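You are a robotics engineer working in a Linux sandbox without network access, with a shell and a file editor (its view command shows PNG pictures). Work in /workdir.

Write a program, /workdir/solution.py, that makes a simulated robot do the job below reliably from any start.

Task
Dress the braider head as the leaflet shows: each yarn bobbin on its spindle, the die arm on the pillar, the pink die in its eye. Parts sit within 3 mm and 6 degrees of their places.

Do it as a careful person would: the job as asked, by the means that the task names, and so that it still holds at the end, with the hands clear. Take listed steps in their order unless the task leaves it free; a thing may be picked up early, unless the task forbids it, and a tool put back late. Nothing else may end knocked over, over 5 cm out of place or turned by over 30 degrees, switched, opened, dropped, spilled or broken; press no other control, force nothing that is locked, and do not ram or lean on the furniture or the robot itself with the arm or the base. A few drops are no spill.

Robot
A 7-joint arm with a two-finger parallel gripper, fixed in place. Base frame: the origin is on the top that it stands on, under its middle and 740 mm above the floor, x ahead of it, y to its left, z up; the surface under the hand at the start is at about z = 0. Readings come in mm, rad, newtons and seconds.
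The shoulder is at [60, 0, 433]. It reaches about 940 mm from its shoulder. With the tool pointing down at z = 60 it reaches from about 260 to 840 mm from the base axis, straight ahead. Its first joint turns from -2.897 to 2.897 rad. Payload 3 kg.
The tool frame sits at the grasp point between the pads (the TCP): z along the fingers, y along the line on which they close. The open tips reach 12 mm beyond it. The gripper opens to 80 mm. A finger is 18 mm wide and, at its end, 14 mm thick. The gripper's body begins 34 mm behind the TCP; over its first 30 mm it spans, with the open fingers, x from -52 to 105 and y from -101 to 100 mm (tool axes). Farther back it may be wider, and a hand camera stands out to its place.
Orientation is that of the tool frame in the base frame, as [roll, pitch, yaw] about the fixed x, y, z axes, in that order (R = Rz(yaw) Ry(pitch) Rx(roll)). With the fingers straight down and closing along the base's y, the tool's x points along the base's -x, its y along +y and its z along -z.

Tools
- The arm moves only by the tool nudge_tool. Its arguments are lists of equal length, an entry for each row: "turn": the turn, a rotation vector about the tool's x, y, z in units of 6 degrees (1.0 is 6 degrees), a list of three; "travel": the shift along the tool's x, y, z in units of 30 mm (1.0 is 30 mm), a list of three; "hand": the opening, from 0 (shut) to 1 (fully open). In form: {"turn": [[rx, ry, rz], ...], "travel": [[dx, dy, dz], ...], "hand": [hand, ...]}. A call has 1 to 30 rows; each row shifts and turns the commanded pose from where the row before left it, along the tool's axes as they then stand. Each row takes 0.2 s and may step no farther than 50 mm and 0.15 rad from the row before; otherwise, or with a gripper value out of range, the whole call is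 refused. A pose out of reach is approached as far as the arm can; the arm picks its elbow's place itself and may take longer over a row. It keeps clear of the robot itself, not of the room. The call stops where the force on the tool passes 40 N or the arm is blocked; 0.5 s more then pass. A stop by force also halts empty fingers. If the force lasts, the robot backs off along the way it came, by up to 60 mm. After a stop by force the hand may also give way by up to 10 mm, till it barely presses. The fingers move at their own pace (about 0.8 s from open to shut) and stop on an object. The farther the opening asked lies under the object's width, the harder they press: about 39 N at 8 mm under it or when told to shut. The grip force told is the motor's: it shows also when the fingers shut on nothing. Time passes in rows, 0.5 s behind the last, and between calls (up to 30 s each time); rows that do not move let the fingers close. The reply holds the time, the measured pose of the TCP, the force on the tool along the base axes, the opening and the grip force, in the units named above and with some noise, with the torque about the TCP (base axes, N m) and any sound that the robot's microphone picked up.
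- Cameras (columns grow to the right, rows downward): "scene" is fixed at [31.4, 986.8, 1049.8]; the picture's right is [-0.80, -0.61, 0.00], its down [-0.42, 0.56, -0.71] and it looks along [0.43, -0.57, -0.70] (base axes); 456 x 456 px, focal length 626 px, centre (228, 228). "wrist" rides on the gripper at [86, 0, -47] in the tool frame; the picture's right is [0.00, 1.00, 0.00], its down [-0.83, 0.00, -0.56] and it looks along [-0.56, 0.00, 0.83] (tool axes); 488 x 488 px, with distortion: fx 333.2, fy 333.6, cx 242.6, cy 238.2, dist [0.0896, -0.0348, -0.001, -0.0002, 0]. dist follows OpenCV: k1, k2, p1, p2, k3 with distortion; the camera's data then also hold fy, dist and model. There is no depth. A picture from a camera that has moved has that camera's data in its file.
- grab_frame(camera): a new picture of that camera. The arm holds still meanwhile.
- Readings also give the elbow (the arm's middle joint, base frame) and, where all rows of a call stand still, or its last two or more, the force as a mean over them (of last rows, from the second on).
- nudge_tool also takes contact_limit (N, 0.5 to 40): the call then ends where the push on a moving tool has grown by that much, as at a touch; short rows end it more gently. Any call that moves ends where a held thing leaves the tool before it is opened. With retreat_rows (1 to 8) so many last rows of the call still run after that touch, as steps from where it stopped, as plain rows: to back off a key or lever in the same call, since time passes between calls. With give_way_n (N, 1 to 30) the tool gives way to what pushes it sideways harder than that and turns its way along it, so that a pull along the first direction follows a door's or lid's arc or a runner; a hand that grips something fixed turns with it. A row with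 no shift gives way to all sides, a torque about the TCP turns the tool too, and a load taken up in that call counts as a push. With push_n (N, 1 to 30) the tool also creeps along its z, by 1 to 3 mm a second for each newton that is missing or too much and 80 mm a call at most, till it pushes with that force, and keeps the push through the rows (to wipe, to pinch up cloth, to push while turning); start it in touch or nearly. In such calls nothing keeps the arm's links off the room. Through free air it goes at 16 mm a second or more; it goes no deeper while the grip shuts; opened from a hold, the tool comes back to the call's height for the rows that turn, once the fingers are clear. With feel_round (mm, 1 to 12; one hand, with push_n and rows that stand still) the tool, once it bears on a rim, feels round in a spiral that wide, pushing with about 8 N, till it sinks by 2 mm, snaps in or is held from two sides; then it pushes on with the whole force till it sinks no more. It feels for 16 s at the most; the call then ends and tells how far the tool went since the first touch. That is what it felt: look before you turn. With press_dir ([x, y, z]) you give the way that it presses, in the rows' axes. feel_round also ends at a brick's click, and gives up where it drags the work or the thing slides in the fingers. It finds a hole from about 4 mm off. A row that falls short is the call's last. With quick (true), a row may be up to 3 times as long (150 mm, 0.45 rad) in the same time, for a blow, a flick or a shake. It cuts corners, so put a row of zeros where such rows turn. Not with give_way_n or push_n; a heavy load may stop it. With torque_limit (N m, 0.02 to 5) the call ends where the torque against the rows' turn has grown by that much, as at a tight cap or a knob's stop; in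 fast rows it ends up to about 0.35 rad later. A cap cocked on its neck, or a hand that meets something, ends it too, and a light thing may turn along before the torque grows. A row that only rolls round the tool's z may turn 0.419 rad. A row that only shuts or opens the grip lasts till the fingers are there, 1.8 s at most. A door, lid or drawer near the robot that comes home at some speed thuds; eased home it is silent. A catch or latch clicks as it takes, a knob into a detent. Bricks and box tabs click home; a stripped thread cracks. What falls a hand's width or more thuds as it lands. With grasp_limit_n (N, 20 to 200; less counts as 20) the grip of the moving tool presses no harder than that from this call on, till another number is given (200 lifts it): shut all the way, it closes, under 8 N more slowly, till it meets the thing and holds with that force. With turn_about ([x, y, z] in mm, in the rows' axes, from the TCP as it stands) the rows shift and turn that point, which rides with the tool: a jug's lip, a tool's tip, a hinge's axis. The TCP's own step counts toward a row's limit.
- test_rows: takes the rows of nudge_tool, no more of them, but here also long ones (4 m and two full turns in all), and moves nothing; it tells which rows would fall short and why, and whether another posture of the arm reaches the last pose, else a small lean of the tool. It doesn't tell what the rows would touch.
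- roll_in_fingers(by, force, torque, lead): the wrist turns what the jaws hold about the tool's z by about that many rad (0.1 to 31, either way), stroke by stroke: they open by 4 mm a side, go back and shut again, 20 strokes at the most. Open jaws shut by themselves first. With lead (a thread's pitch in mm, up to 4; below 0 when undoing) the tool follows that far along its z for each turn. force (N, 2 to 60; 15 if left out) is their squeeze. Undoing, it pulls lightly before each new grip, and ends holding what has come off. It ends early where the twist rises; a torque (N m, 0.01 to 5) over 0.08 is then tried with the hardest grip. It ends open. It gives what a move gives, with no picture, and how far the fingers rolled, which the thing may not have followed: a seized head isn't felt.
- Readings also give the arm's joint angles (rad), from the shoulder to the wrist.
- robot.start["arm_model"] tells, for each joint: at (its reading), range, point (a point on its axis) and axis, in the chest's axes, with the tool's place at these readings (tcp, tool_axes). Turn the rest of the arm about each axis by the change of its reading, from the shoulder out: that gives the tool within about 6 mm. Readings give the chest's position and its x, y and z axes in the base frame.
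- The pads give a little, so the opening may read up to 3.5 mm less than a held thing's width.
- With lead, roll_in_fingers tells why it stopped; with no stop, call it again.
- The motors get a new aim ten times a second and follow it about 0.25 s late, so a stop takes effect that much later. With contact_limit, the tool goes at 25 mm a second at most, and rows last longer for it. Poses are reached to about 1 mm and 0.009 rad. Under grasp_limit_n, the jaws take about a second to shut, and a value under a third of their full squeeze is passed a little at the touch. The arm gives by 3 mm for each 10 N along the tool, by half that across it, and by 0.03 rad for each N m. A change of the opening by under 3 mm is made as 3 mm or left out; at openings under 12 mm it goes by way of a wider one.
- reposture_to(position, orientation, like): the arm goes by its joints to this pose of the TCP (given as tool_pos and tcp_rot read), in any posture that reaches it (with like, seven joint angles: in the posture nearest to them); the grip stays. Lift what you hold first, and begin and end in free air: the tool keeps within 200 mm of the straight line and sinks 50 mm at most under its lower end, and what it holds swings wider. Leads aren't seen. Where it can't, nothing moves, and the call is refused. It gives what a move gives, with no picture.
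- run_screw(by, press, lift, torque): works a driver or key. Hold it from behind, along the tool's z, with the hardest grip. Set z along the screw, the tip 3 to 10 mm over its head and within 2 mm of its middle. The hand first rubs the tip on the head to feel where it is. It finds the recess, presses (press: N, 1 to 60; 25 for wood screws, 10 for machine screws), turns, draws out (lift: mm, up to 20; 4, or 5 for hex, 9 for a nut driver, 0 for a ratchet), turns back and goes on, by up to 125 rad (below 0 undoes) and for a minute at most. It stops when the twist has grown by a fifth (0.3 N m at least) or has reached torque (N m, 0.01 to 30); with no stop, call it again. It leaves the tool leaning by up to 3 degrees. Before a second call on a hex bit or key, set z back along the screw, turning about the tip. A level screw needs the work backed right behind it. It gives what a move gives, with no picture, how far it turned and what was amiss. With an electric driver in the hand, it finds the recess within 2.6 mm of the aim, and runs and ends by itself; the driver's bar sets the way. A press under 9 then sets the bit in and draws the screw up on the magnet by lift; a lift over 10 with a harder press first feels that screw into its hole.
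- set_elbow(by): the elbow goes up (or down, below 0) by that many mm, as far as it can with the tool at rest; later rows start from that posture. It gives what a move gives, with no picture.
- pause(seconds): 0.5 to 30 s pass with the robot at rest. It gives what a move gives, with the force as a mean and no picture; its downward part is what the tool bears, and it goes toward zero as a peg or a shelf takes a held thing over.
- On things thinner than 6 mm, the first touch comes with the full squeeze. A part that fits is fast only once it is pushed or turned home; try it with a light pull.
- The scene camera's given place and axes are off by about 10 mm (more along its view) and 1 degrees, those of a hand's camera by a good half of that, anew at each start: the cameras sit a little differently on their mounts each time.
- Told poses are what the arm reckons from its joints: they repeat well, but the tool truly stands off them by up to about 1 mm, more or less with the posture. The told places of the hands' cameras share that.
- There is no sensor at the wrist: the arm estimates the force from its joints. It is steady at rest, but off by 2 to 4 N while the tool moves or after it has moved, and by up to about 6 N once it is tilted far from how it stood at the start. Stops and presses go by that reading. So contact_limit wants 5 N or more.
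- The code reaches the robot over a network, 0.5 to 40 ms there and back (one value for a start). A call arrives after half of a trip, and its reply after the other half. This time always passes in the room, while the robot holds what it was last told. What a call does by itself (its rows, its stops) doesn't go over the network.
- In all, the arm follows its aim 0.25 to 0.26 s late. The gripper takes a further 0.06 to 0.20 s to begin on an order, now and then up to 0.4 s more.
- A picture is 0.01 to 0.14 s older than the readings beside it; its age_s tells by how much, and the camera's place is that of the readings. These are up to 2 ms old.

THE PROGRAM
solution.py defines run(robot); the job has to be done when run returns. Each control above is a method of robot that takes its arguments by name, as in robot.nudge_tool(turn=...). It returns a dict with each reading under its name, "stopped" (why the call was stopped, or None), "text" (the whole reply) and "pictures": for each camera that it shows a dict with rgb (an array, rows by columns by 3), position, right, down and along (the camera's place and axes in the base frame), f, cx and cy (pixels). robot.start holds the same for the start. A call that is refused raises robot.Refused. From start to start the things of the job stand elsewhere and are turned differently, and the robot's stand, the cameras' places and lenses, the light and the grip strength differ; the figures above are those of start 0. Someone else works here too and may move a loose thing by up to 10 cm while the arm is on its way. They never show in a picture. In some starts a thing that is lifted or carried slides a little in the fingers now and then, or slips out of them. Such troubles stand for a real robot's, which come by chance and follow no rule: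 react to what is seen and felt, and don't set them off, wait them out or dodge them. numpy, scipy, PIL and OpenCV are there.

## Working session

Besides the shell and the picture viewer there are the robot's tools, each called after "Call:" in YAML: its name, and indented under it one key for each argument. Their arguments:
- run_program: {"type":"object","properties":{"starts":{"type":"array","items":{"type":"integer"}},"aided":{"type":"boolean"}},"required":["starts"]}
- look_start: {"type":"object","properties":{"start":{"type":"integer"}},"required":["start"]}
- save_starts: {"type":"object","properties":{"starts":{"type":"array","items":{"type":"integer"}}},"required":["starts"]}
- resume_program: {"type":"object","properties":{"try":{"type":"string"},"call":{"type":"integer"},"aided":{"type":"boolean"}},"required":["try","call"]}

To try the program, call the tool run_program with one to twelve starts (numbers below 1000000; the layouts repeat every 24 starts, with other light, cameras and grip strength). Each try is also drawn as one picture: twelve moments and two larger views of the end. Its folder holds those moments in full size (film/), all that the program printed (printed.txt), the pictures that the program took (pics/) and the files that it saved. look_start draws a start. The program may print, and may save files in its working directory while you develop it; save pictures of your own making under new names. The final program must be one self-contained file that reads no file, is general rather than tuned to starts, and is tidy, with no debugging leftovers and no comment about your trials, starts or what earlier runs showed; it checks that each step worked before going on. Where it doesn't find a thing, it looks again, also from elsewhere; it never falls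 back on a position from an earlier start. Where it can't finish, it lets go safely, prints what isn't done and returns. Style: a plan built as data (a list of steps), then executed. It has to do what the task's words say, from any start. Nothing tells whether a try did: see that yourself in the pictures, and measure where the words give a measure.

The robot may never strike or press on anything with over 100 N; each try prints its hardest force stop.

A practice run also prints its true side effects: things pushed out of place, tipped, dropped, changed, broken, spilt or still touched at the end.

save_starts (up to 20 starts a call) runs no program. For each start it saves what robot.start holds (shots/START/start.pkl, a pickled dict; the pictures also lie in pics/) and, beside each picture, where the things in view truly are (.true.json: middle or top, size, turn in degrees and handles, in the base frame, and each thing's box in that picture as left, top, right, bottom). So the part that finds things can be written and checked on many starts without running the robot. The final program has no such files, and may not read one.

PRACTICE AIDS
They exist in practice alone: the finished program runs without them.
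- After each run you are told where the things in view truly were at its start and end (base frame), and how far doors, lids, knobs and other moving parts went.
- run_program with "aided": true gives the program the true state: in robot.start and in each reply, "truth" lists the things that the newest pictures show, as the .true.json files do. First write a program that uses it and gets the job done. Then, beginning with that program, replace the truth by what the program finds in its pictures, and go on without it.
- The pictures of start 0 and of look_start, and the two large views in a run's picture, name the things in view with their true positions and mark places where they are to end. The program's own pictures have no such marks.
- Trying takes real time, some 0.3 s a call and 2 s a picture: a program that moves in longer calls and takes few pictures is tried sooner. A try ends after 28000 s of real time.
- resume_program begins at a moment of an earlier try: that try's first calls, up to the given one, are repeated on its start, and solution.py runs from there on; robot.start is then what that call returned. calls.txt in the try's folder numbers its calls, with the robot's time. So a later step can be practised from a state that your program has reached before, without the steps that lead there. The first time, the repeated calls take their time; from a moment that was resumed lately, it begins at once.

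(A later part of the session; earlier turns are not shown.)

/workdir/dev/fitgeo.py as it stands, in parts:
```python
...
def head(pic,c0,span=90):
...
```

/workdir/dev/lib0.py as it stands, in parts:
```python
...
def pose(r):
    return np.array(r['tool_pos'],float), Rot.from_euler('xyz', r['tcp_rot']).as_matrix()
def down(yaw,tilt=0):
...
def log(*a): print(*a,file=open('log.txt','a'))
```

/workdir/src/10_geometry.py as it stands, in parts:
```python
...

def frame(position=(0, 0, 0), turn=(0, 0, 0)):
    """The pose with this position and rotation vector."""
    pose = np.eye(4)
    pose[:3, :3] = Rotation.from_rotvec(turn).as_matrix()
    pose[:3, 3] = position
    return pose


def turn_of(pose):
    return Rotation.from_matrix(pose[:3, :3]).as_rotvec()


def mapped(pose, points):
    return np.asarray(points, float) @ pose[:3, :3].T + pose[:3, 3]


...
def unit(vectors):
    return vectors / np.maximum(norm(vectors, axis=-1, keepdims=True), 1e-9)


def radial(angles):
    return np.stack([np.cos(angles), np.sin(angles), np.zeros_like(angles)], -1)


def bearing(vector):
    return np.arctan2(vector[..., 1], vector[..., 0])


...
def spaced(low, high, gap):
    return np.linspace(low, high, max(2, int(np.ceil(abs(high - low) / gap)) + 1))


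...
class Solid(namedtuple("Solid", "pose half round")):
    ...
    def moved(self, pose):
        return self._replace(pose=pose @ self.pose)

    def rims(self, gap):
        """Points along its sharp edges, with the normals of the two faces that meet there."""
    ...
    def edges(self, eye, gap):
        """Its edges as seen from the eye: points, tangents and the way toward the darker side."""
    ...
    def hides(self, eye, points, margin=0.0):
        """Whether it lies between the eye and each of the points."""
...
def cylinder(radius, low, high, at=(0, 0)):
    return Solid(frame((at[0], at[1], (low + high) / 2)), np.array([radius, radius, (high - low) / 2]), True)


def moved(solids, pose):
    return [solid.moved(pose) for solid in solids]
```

View /tmp/m.png

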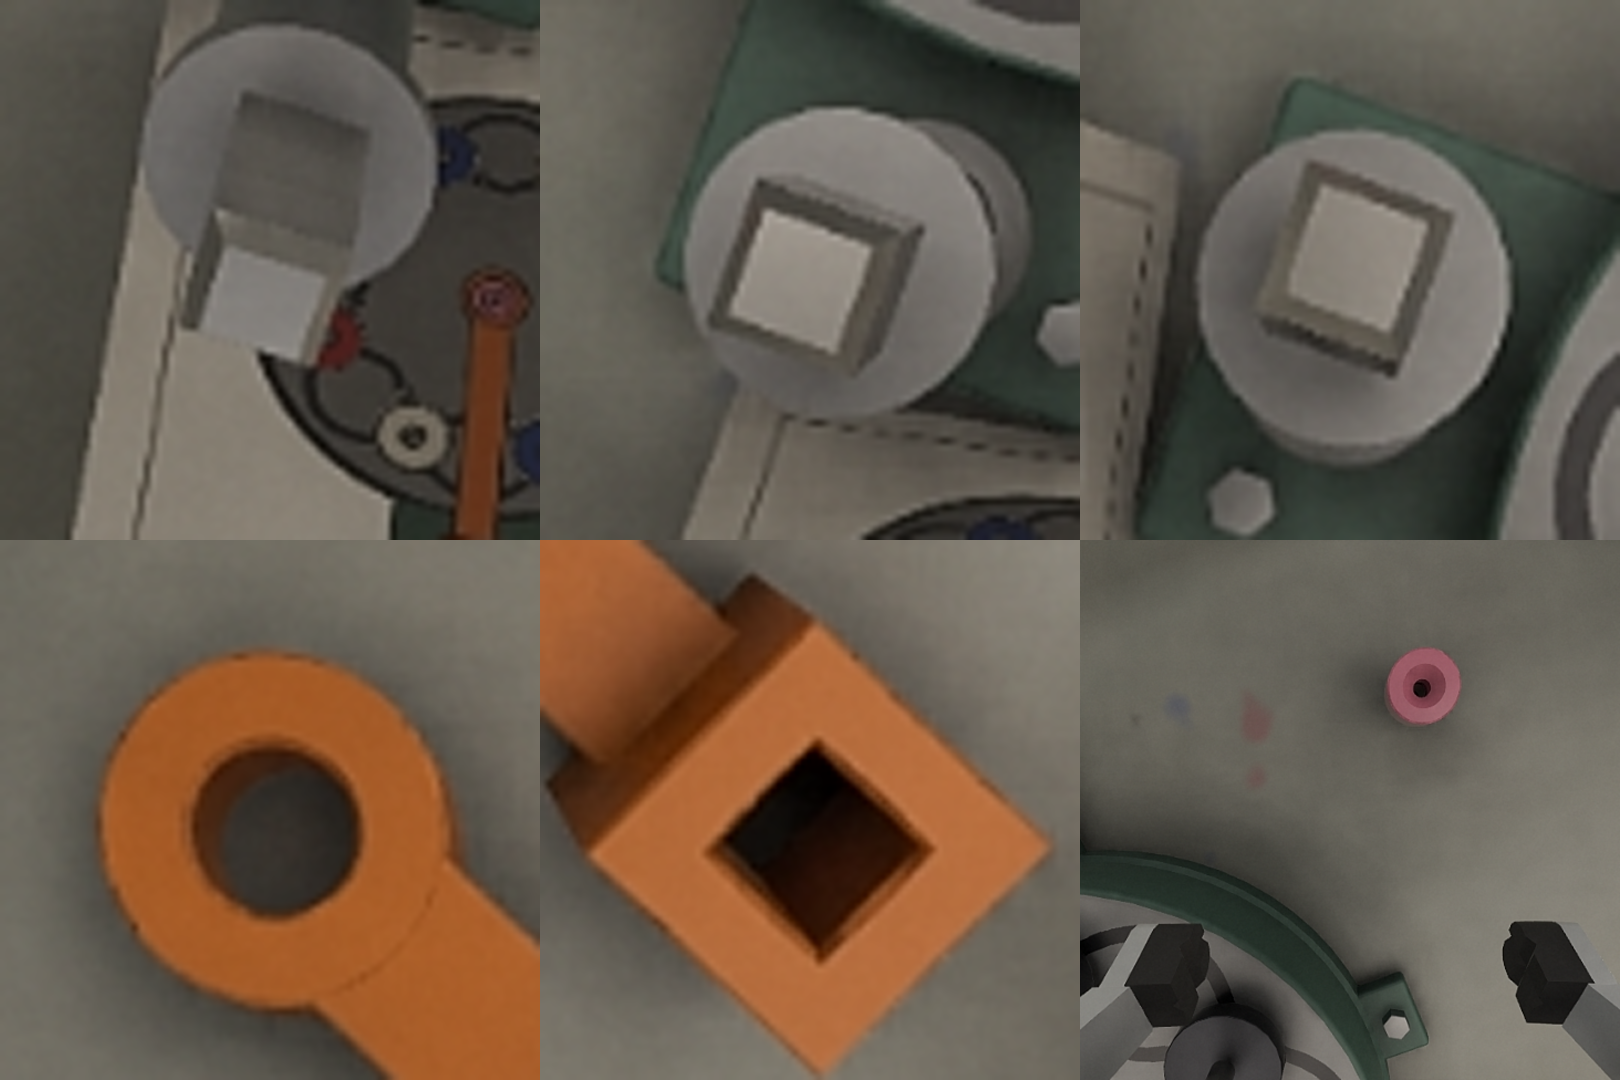

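```bash
cd /workdir && cat > src/20_models.py <<'E'


# ---------------------------------------------------------------- what things look like

# The head's frame: origin on the bench under its middle, x toward the pillar.
RING, PLATE_TOP, CARRIER_TOP, SPINDLE_TOP = 88.0, 36.5, 46.0, 124.0
PILLAR, COLLAR_TOP, PEG_TOP = 148.0, 141.0, 175.0
SPINDLE_ANGLES = -np.pi / 8 - np.arange(8) * np.pi / 4
SPINDLES = RING * radial(SPINDLE_ANGLES)
CARRIERS = [cylinder(19, PLATE_TOP, CARRIER_TOP, at) for at in SPINDLES]
HEAD = CARRIERS + [
    cylinder(120, 0, PLATE_TOP - 0.5),
    box((-16, 16), (-141, 141), (0, 13)),
    box((100, 176), (-38, 38), (0, 14)),
    cylinder(15, 0, COLLAR_TOP, (PILLAR, 0)),
    box((PILLAR - 7, PILLAR + 7), (-7, 7), (COLLAR_TOP, PEG_TOP)),
    *[cylinder(4, CARRIER_TOP, SPINDLE_TOP, at) for at in SPINDLES],
    *[cylinder(4.5, CARRIER_TOP, 95, at) for at in SPINDLES - 25 * radial(SPINDLE_ANGLES + 0.7)],
]

# The leaflet's frame: origin at the middle of its lower edge, x to its right, y behind it.
SHEET = frame(turn=(np.radians(62), 0, 0))
LEAFLET = moved([box((-210, 210), (0, 300), (-3, 0))], SHEET) + [
    box((-210, 210), (back, 200), (0, 1.88 * back)) for back in range(10, 141, 10)]

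STAND = [box((-230, 148), (-135, 218), (0, 102)), cylinder(112, 0, 520, (40, 0))]

HAND = [
    box((-21, 21), (-102, 102), (-110, -33)),
    box((-53, -20), (-18, 18), (-82, -43)),
    box((75, 111), (-16, 16), (-80, -44)),
    box((20, 85), (-14, 14), (-100, -66)),
    cylinder(46, -200, -110),
    box((-25, 25), (-89, 0), (-151, -112)),
]


def fingers(opening):
    """Both fingers in the tool frame."""
    return [box((-10, 10), (side * opening / 2, side * (opening / 2 + thickness)), span)
            for side in (1, -1) for thickness, span in ((14.5, (-8, 12)), (21, (-20, -8)), (27, (-34, -20)))]


# A part's frame has its origin at the middle of its foot (for the arm: under the socket, x to the eye).
# grip: where the TCP goes; width: between the pads; tint: a colour mix in which the part stands out.
Kind = namedtuple("Kind", "name solids holes grip width tint")
BOBBIN = [cylinder(17.0, 3, 67), cylinder(17.7, 0, 3), cylinder(17.7, 67, 70)]
BOBBIN_TINTS = {"red bobbin": (1, -1, 0), "blue bobbin": (-1, 0, 1), "white bobbin": (0.33, 0.33, 0.33)}
KINDS = {name: Kind(name, BOBBIN, [cylinder(5.2, 0, 70)], 56 * UP, 35.0, tint)
         for name, tint in BOBBIN_TINTS.items()}
KINDS["die arm"] = Kind(
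    "die arm",
    [box((-16, 16), (-16, 16), (0, 24)), box((16, 134), (-10, 10), (0, 12)), cylinder(17, 0, 12, (PILLAR, 0))],
    [box((-7.6, 7.6), (-7.6, 7.6), (0, 24)), cylinder(8.4, 0, 12, (PILLAR, 0))], 15 * UP, 32.0, (1, 0, -1))
KINDS["die"] = Kind("die", [cylinder(12, 14, 28), cylinder(7.7, 0, 14)], [], 28 * UP, 24.0, (1.5, -1.5, 0))


class Part:
    """A loose thing of the job, and where it is believed to be."""

    def __init__(self, kind, pose):
        self.kind, self.pose = kind, pose
        self.place = None

    @property
    def solids(self):
        return moved(self.kind.solids, self.pose)

    @property
    def middle(self):
        return np.mean([solid.pose[:3, 3] for solid in self.solids], 0)
E
cat > src/30_vision.py <<'E'


# ---------------------------------------------------------------- pictures

class View:
    """One picture, with the poses of the camera and (for the wrist camera) of the tool."""

    def __init__(self, picture, camera, tool=None, opening=80.0, grey=(128, 128, 128)):
        self.raw = np.asarray(picture["rgb"], np.float32)
        self.focal = np.array([picture["f"], picture.get("fy", picture["f"])])
        self.centre = np.array([picture["cx"], picture["cy"]])
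        self.lens = picture.get("dist", np.zeros(5))
        self.camera, self.tool = camera, tool
        self.fingers = [] if tool is None else moved(fingers(opening), tool)
        self.rgb = self.raw / np.float32(grey)

    @property
    def eye(self):
        return self.camera[:3, 3]

    def project(self, points, camera=None):
        """Pixels of points; those behind the camera or far aside land outside the picture."""
        local = mapped(inv(self.camera if camera is None else camera), points)
        x, y = np.moveaxis(np.clip(local[..., :2] / np.maximum(local[..., 2:], 1e-3), -0.95, 0.95), -1, 0)
        k1, k2, p1, p2, k3 = self.lens
        r2 = x * x + y * y
        gain = 1 + r2 * (k1 + r2 * (k2 + r2 * k3))
        bent = np.stack([x * gain + 2 * p1 * x * y + p2 * (r2 + 2 * x * x),
                         y * gain + 2 * p2 * x * y + p1 * (r2 + 2 * y * y)], -1)
        return bent * self.focal + self.centre

    def tinted(self, tint):
        return self.rgb @ np.float32(tint)

    def sample(self, image, points):
        """The image's values at a 2-D array of points; NaN outside it."""
        return read_pixels(image, self.project(points))

    def shows(self, points, solids=(), border=4):
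        """Which points lie in the picture, hidden by neither the fingers nor the solids."""
        pixels = self.project(points)
        shown = ((pixels > border) & (pixels < np.array(self.raw.shape[1::-1]) - 1 - border)).all(1)
        for finger in self.fingers:
            shown &= ~finger.hides(self.eye, points, 1.0)
        for solid in solids:
            shown &= ~solid.hides(self.eye, points, -0.2)
        return shown


def camera_pose(picture):
    axes = np.column_stack([picture["right"], picture["down"], picture["along"]])
    return frame(picture["position"], Rotation.from_matrix(axes).as_rotvec())


def read_pixels(image, pixels):
    pixels = pixels.astype(np.float32)
    return cv2.remap(image, pixels[..., 0], pixels[..., 1], cv2.INTER_LINEAR, borderValue=(np.nan,) * 3)


def level_grid(middle, reach, cell, height):
    """A square of points at one height, indexed by [x, y]."""
    steps = np.arange(-reach, reach + cell / 2, cell)
    x, y = np.meshgrid(middle[0] + steps, middle[1] + steps, indexing="ij")
    return np.stack([x, y, np.full_like(x, height)], -1)


Trace = namedtuple("Trace", "pixels normals strength")


def trace(view, image, points, tangents, outward, reach, pattern="fall"):
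    """Search up to reach pixels across model edges for a fall, any step or a dark line in the image."""
    pixels = view.project(points)
    normals = unit((view.project(points + 0.3 * tangents) - pixels)[:, ::-1] * [1, -1])
    normals *= np.sign(((view.project(points + 0.3 * outward) - pixels) * normals).sum(1))[:, None]
    offsets = np.arange(-reach - 7, reach + 7.1, 0.5)
    profiles = read_pixels(image, pixels[:, None] + offsets[:, None] * normals[:, None])
    if pattern == "line":
        response = 16 * ndimage.gaussian_filter1d(profiles, 4, order=2, truncate=3.5)
    else:
        response = -4 * ndimage.gaussian_filter1d(profiles, 1.6, order=1)
    response = np.nan_to_num(abs(response) if pattern == "step" else response)[:, 14:-14]
    peak = response.argmax(1)
    inner = np.clip(peak, 1, response.shape[1] - 2)
    before, at, after = (response[np.arange(len(peak)), inner + side] for side in (-1, 0, 1))
    offset = 0.5 * (inner + np.clip((before - after) / np.minimum(2 * (before - 2 * at + after), -1e-9), -1, 1))
    return Trace(pixels + (offset - reach)[:, None] * normals, normals, np.where(peak == inner, at, 0))


def adjust(misses, values, spread, tolerance):
    """Robust least squares on misses(values) in pixels; spread tells how far from zero each value may be."""
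    for _ in range(3):
        miss = misses(values)
        slopes = np.column_stack([(misses(values + step) - miss) * 100 for step in np.diag(spread / 100)])
        weighted = slopes.T / (1 + (miss / tolerance) ** 2) / (1 + tolerance) ** 2
        values = values - spread * np.linalg.solve(weighted @ slopes + np.eye(len(values)),
                                                   weighted @ miss + values / spread)
    return values


# ---------------------------------------------------------------- finding the head

def spot_head(view, middle, reach):
    """The best match for a ring of eight dark carriers on a pale plate: its pose and a score."""
    cell = 2.5
    grid = level_grid(middle, reach + RING, cell, CARRIER_TOP)
    shade = view.sample(np.log(view.raw.mean(2) + 8), grid)
    shade = cv2.GaussianBlur(shade, (0, 0), 6.5 / cell)

    def beside(radius, angle):
        return np.roll(shade, -np.round(radius * radial(angle)[:2] / cell).astype(int), (0, 1))

    plate = np.median([beside(36, angle) for angle in SPINDLE_ANGLES], 0)
    yaws = np.radians(np.arange(0, 45, 3.0))
    scores = np.array([
        sum(np.nan_to_num(np.clip(np.minimum(plate, beside(RING, angle + np.pi / 8) + 0.2)
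                                  - beside(RING, angle), -0.3, 0.9)) for angle in yaw + SPINDLE_ANGLES)
        for yaw in yaws]) + 3 * np.nan_to_num(np.clip(plate - shade, -0.3, 0.9))
    best, i, j = np.unravel_index(scores.argmax(), scores.shape)
    return frame(grid[i, j] * [1, 1, 0], yaws[best] * UP), scores.max()


def track_marks():
    """Points, tangents and normals on the open stretches of the plate's two wavy tracks."""
    angles = (np.arange(8)[:, None] * np.pi / 4 + np.radians(np.linspace(-9, 9, 7))).ravel()
    points, ahead = (np.vstack([(RING + side * 22 * np.cos(4 * at))[:, None] * radial(at) for side in (1, -1)])
                     for at in (angles, angles + 1e-3))
    tangents = unit(ahead - points)
    return points + PLATE_TOP * UP, tangents, np.cross(tangents, UP)


def carrier_marks(eye):
    """Points, tangents and inward normals on the far rims of the carriers."""
    out = np.tile(radial(np.arange(24) * np.pi / 12), (8, 1))
    points = np.repeat(SPINDLES, 24, 0) + 19 * out + CARRIER_TOP * UP
    far = (unit(points - eye) * out).sum(1) > 0.02
    return points[far], np.cross(out, UP)[far], -out[far]


def fit_head(views, head, mount, head_spread, mount_spread, reaches, others=()):
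    """Fit the head's pose and the camera's mount to wrist views; also gives the share of marks that agree."""
    spread = np.r_[head_spread, mount_spread]
    values = np.zeros(len(spread))

    def poses(values):
        return head @ frame(values[:3], values[3] * UP), mount @ frame(values[4:7], values[7:])

    def misses(values):
        pose, camera = poses(values)
        return np.concatenate([((view.project(mapped(pose, marks), view.tool @ camera) - pixels) * normals).sum(1)
                               for view, marks, pixels, normals in found])

    for reach in reaches:
        pose, camera = poses(values)
        found, sought = [], 0
        for view in views:
            view.camera = view.tool @ camera
            for (marks, tangents, normals), pattern, least in (
                    (track_marks(), "line", 0.03), (carrier_marks(mapped(inv(pose), view.eye)), "fall", 0.08)):
                shown = view.shows(mapped(pose, marks), moved(HEAD[8:], pose) + list(others))
                if shown.any():
                    hit = trace(view, view.rgb.mean(2), mapped(pose, marks[shown]), tangents[shown] @ pose[:3, :3].T,
                                normals[shown] @ pose[:3, :3].T, reach, pattern)
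                    good = hit.strength > least
                    found.append((view, marks[shown][good], hit.pixels[good], hit.normals[good]))
                    sought += shown.sum()
        if sum(len(entry[1]) for entry in found) < 20:
            return head, mount, 0.0
        values = adjust(misses, values, spread, max(0.4, reach / 5))
    return (*poses(values), (abs(misses(values)) < 1).sum() / sought)


def plate_colour(views, head):
    ring = mapped(head, 35 * radial(spaced(0, 2 * np.pi, 0.1)) + PLATE_TOP * UP)
    return np.nanmedian(np.concatenate([view.sample(view.raw, ring[None])[0] for view in views]), 0)


def face_pillar(views, head):
    """Turn the head's frame by eighths till its x axis runs over the pillar's green foot."""
    foot = np.array(list(product(range(134, 171, 4), (-30, -26, -22, 22, 26, 30), [10])))
    turned = [head @ frame(turn=eighth * np.pi / 4 * UP) for eighth in range(8)]
    points = np.array([mapped(pose, foot) for pose in turned])
    colours = [view.sample(view.rgb, points) for view in views]
    green = np.mean([(rgb[..., 1] > 1.2 * rgb[..., 0]) & (rgb[..., 2] > rgb[..., 0]) for rgb in colours], (0, 2))
    return turned[green.argmax()], green.max() - np.sort(green)[-2]


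# ---------------------------------------------------------------- finding the leaflet

def spot_leaflet(views, head):
    """The pose at which the sheet shows four by two drawings, each framed by bare paper; and a score."""
    panels = np.array(list(product((-151, -49, 51, 149), (54, 184), [0])), float)
    drawn = np.array(list(product((-14, 0, 14), (-14, 0, 14), [0])))
    bare = np.array([(-46, -36, 0), (46, -36, 0), (-47, 38, 0), (47, 38, 0), (10, 80, 0), (10, -52, 0)])
    marks = mapped(SHEET, panels[:, None] + np.vstack([drawn, bare]))
    shades = [np.log(cv2.GaussianBlur(view.raw.mean(2), (0, 0), 2.5) + 8) for view in views]

    def best_of(xs, ys, yaws):
        places = mapped(head, np.array(list(product(xs, ys, [0]))))
        scores = np.zeros((len(yaws), len(places)))
        for row, yaw in enumerate(yaws):
            points = places[:, None] + mapped(frame(turn=(bearing(head[:3, 0]) + yaw) * UP), marks.reshape(-1, 3))
            for view, shade in zip(views, shades):
                seen = view.sample(shade, points).reshape(len(places), *marks.shape[:2])
                paper = np.sort(seen[..., len(drawn):], -1)[..., :3].mean(-1)
                scores[row] += np.nan_to_num(np.clip(paper - seen[..., :len(drawn)].mean(-1), -0.3, 0.45)).sum(1)
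        row, column = np.unravel_index(scores.argmax(), scores.shape)
        return (*mapped(inv(head), places[column])[:2], yaws[row], scores.max() / len(views))

    x, y, yaw, _ = best_of(range(60, 400, 10), range(60, 440, 10), np.radians(np.arange(-130, -49, 4)))
    x, y, yaw, score = best_of(x + np.arange(-15, 16, 3), y + np.arange(-15, 16, 3),
                               yaw + np.radians(np.arange(-5, 6)))
    return head @ frame((x, y, 0), yaw * UP), score


# ---------------------------------------------------------------- finding the parts

def part_marks(kind, pose, view, others):
    """The edges of a part that a view should show: points, tangents and the way toward the darker side."""
    solids = moved(kind.solids, pose)
    gap = np.clip(norm(view.eye - pose[:3, 3]) / 70, 2, 4)
    found = [solid.edges(view.eye, gap) for solid in solids]
    for hole in moved(kind.holes, pose):
        points, first, second = hole.rims(gap)
        along = [normal @ hole.pose[:3, 2] for normal in (first, second)]
        end = (along[0] + along[1])[:, None] * hole.pose[:3, 2]
        mouth = (unit(view.eye - points) * end).sum(1) > 0.45
        found.append((points[mouth], np.cross(first, second)[mouth], (end - first - second)[mouth]))
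    points, tangents, outward = map(np.vstack, zip(*found))
    shown = view.shows(points, solids + list(others))
    return points[shown], tangents[shown], outward[shown]


def fit_part(kind, pose, views, others, spread, reaches=(10, 5, 3, 2), pivot=None):
    """Fit a part's pose to its edges; also gives the share of them that agree.

    The spread is that of its shift along, and its turn about, the axes of the pivot.
    """
    pivot = frame(Part(kind, pose).middle) if pivot is None else pivot
    spread, values = np.array(spread, float), np.zeros(6)
    images = [view.tinted(kind.tint) for view in views]

    def posed(values):
        return pivot @ frame(values[:3], values[3:]) @ inv(pivot) @ pose

    def misses(values):
        now = posed(values)
        return np.concatenate([((view.project(mapped(now, marks)) - pixels) * normals).sum(1)
                               for view, marks, pixels, normals in found])

    for reach in reaches:
        now = posed(values)
        found, sought = [], 0
        for view, image in zip(views, images):
            points, tangents, outward = part_marks(kind, now, view, others)
            if len(points):
                hit = trace(view, image, points, tangents, outward, reach)
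                good = hit.strength > 0.045
                found.append((view, mapped(inv(now), points[good]), hit.pixels[good], hit.normals[good]))
                sought += len(points)
        if sum(len(entry[1]) for entry in found) < 10:
            return pose, 0.0
        values = adjust(misses, values, spread, max(0.5, reach / 4))
    return posed(values), (abs(misses(values)) < 1.3).sum() / sought
E
cat > dev/common.py <<'E'
import glob,pickle,json,sys,time
exec(''.join(open(f).read() for f in sorted(glob.glob('/workdir/src/*.py'))))
np.set_printoptions(precision=2,suppress=True,linewidth=170)
def rpose(r): return frame(r['tool_pos'],Rotation.from_euler('xyz',r['tcp_rot']).as_rotvec())
def overlay(view,pts,col=(0,255,0),im=None,s=2):
    if im is None: im=cv2.resize(view.raw.astype(np.uint8),None,fx=s,fy=s,interpolation=cv2.INTER_CUBIC)
    if len(pts):
        for u,v in (view.project(np.asarray(pts))+.5)*s-.5: cv2.circle(im,(int(round(u*8)),int(round(v*8))),6,col,-1,cv2.LINE_AA,3)
    return im
def wire(view,solids,col=(0,255,0),im=None,s=2,gap=4):
    P=np.vstack([q.edges(view.eye,gap)[0] for q in solids]); P=P[view.shows(P,solids)]
    return overlay(view,P,col,im,s)
def sheet(ims,n=3,path='/tmp/m.png',size=None):
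    if size: ims=[cv2.resize(i,(size,size),interpolation=cv2.INTER_AREA) for i in ims]
    ims=list(ims)+[np.zeros_like(ims[0])]*(-len(ims)%n)
    cv2.imwrite(path,np.vstack([np.hstack(ims[i:i+n]) for i in range(0,len(ims),n)])[...,::-1])
def draw_fit(kind,pose,view,others=(),im=None,s=2,col=(0,255,0)):
    return overlay(view,part_marks(kind,pose,view,others)[0],col,im,s)
E
cat > /tmp/a.py <<'E'
exec(open('dev/common.py').read())
C=pickle.load(open('dev/calib.pkl','rb'))
out={}
for i in range(12):
    s=pickle.load(open(f'shots/{i}/start.pkl','rb')); p=s['pictures']['scene']
    t=time.time(); h,sc=spot_head(View(p,camera_pose(p)),(350,0),750); print(i,h[:2,3],round(sc,2),C[i][6:8] if i in C else '',round(time.time()-t,1))
for i in (0,3,4,7,8,10,1):
    s=pickle.load(open(f'shots/{i}/start.pkl','rb'))
    F=pickle.load(open(f'runs/005_start{i}/frames.pkl' if i!=1 else 'runs/004_start1/frames.pkl','rb'))[:11]
    m0=inv(rpose(s))@camera_pose(s['pictures']['wrist'])
    V=[View(f['pic'],rpose(f['r'])@m0,rpose(f['r'])) for f in F]
    hs=[spot_head(v,C[i][6:8]+20,100) for v in V]
    t=time.time()
    h,m,q=fit_head(V,hs[0][0],m0,[15,15,1,.1],[8,8,8,.02,.02,.02],[14,10,6,4,3,2,2])
    g=plate_colour(V,h)
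    V=[View(f['pic'],rpose(f['r'])@m,rpose(f['r']),grey=g) for f in F]
    h,gr=face_pillar(V,h)
    print(i,m0[:3,3],np.round([x[1] for x in hs],1),h[:3,3],np.degrees(bearing(h[:3,0])).round(2),m[:3,3],turn_of(inv(m0)@m)*1000,round(q,2),g,round(gr,2),round(time.time()-t,1))
    out[i]=(h,m,g)
pickle.dump(out,open('dev/cal2.pkl','wb'))
E
python3 /tmp/a.py
```

```text
0 [422.  184.5] 8.96 [410.26 162.12] 0.3
1 [ 249.5 -448. ] 9.36 [ 210.74 -459.56] 0.2
2 [ 259.5 -398. ] 8.83  0.2
3 [ 324.5 -375.5] 8.02 [ 332.69 -386.79] 0.2
4 [489.5 147. ] 9.11 [509.72 163.41] 0.2
5 [ 439.5 -275.5] 9.31  0.2
6 [467. 192.] 8.44  0.2
7 [389.5 254.5] 9.76 [409.22 263.23] 0.2
8 [ 422. -143.] 8.7 [ 405.41 -175.51] 0.2
9 [484.5 -68. ] 9.44  0.2
10 [ 462. -198.] 8.96 [ 439.99 -209.8 ] 0.2
11 [517. 167.] 8.98  0.2
0 [ 85.1    0.37 -47.9 ] [8.5 8.4 8.8 8.  7.4 8.1 8.2 8.8 7.5 7.9] [409.99 161.93  -0.74] -90.14 [ 81.7    7.21 -40.84] [-5.43 -6.92  0.23] 0.93 [167.27 164.03 153.81] 0.48 1.0
3 [ 86.8    0.18 -48.3 ] [8.3 8.3 7.5 8.5 7.9 8.4 8.2 8.3 8.  8.4] [ 333.89 -387.06    0.41] -134.89 [ 90.74   0.88 -54.06] [-3.92  3.92 14.69] 0.86 [156.45 144.28 130.45] 0.32 1.0
4 [ 86.7    0.53 -48.2 ] [7.8 7.7 8.  7.7 7.4 7.6 7.5 7.9 7.2 7.6] [509.96 162.72  -0.32] -87.75 [ 89.35  -2.93 -54.97] [  0.72  10.23 -27.36] 0.92 [153.74 147.33 134.99] 0.5 1.0
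7 [ 86.1    0.62 -47.9 ] [7.9 8.3 8.9 7.9 7.6 8.  8.2 8.7 7.6 7.6] [409.99 262.34  -1.55] -89.72 [ 79.28   0.23 -35.15] [-3.14  5.15 -5.28] 0.91 [150.35 142.92 133.  ] 0.5 1.0
8 [ 84.9   -0.03 -47.7 ] [7.9 7.6 7.8 7.8 7.2 7.6 7.6 7.8 7.4 7.9] [ 404.21 -175.47   -0.33] -135.74 [ 88.7   -3.89 -59.21] [-3.74  1.54 10.28] 0.92 [154.72 151.11 147.43] 0.43 1.0
10 [ 84.8   -0.17 -48.13] [8.5 8.4 9.1 8.  7.3 8.2 8.1 8.8 7.4 7.9] [ 439.48 -209.85    0.17] -134.64 [ 83.9    0.31 -39.51] [-7.57  1.78 -8.8 ] 0.92 [175.15 176.27 179.77] 0.52 1.0
1 [ 86.4    0.38 -47.9 ] [8.2 8.  8.8 8.1 8.2 7.9 7.5 8.  8.4 7.5 7.9] [ 211.53 -460.12   -0.43] -179.73 [ 85.94  -2.31 -50.12] [-7.83  8.42 -1.32] 0.92 [143.17 139.05 133.21] 0.57 1.1
```

```bash
cd /workdir && cat > /tmp/a.py <<'E'
exec(open('dev/common.py').read())
from scipy.optimize import least_squares
C=pickle.load(open('dev/cal2.pkl','rb'))
def views(i):
    F=pickle.load(open(f'runs/005_start{i}/frames.pkl' if i!=1 else 'runs/004_start1/frames.pkl','rb'))
    h,m,g=C[i]
    return h,[View(f['pic'],rpose(f['r'])@m,rpose(f['r']),f['r']['opening'],grey=g) for f in F]
for i in (0,3,4,7,8,10,1):
    h,V=views(i); V=V[:14]
    x=np.array([148,0,141,15.])
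    for reach in (5,3,2,2):
        obs=[]
        for v in V:
            o=radial(np.arange(40)*np.pi/20); P=mapped(h,x[3]*o+x[:3]); O=o@h[:3,:3].T
            ok=v.shows(P,moved(HEAD[12:13],h))
            if ok.sum()<5: continue
            t=trace(v,v.rgb.mean(2),P[ok],np.cross(O,UP)[ok],O[ok],reach); g=t.strength>.08
            obs.append((v,o[ok][g],t.pixels[g],t.normals[g]))
        f=lambda x:np.concatenate([((v.project(mapped(h,x[3]*o+x[:3]))-p)*n).sum(1) for v,o,p,n in obs if len(o)])
        x=least_squares(f,x,loss='cauchy',f_scale=.5).x
    print(i,x,len(f(x)),np.median(abs(f(x))))
h,V=views(1); ims=[wire(V[k],moved(HEAD,h)) for k in (11,19)]
h,V=views(10); ims+=[wire(V[k],moved(HEAD+[],h)) for k in (0,7)]
sheet(ims,2,size=800)
E
python3 /tmp/a.py
```

```text
0 [148.27  -0.09 135.11  16.03] 249 0.30092661983584645
3 [148.08   0.1  135.31  15.97] 298 0.17553403590730507
4 [148.47  -0.17 134.82  16.08] 260 0.5928301663323094
7 [148.13  -0.05 135.14  15.91] 266 0.30504333286278906
8 [147.89   0.05 135.64  15.98] 228 0.22354213680402596
10 [148.33   0.1  135.37  16.16] 184 0.2751382682211048
1 [147.65  -0.49 135.66  15.86] 276 0.42638397051766264
```

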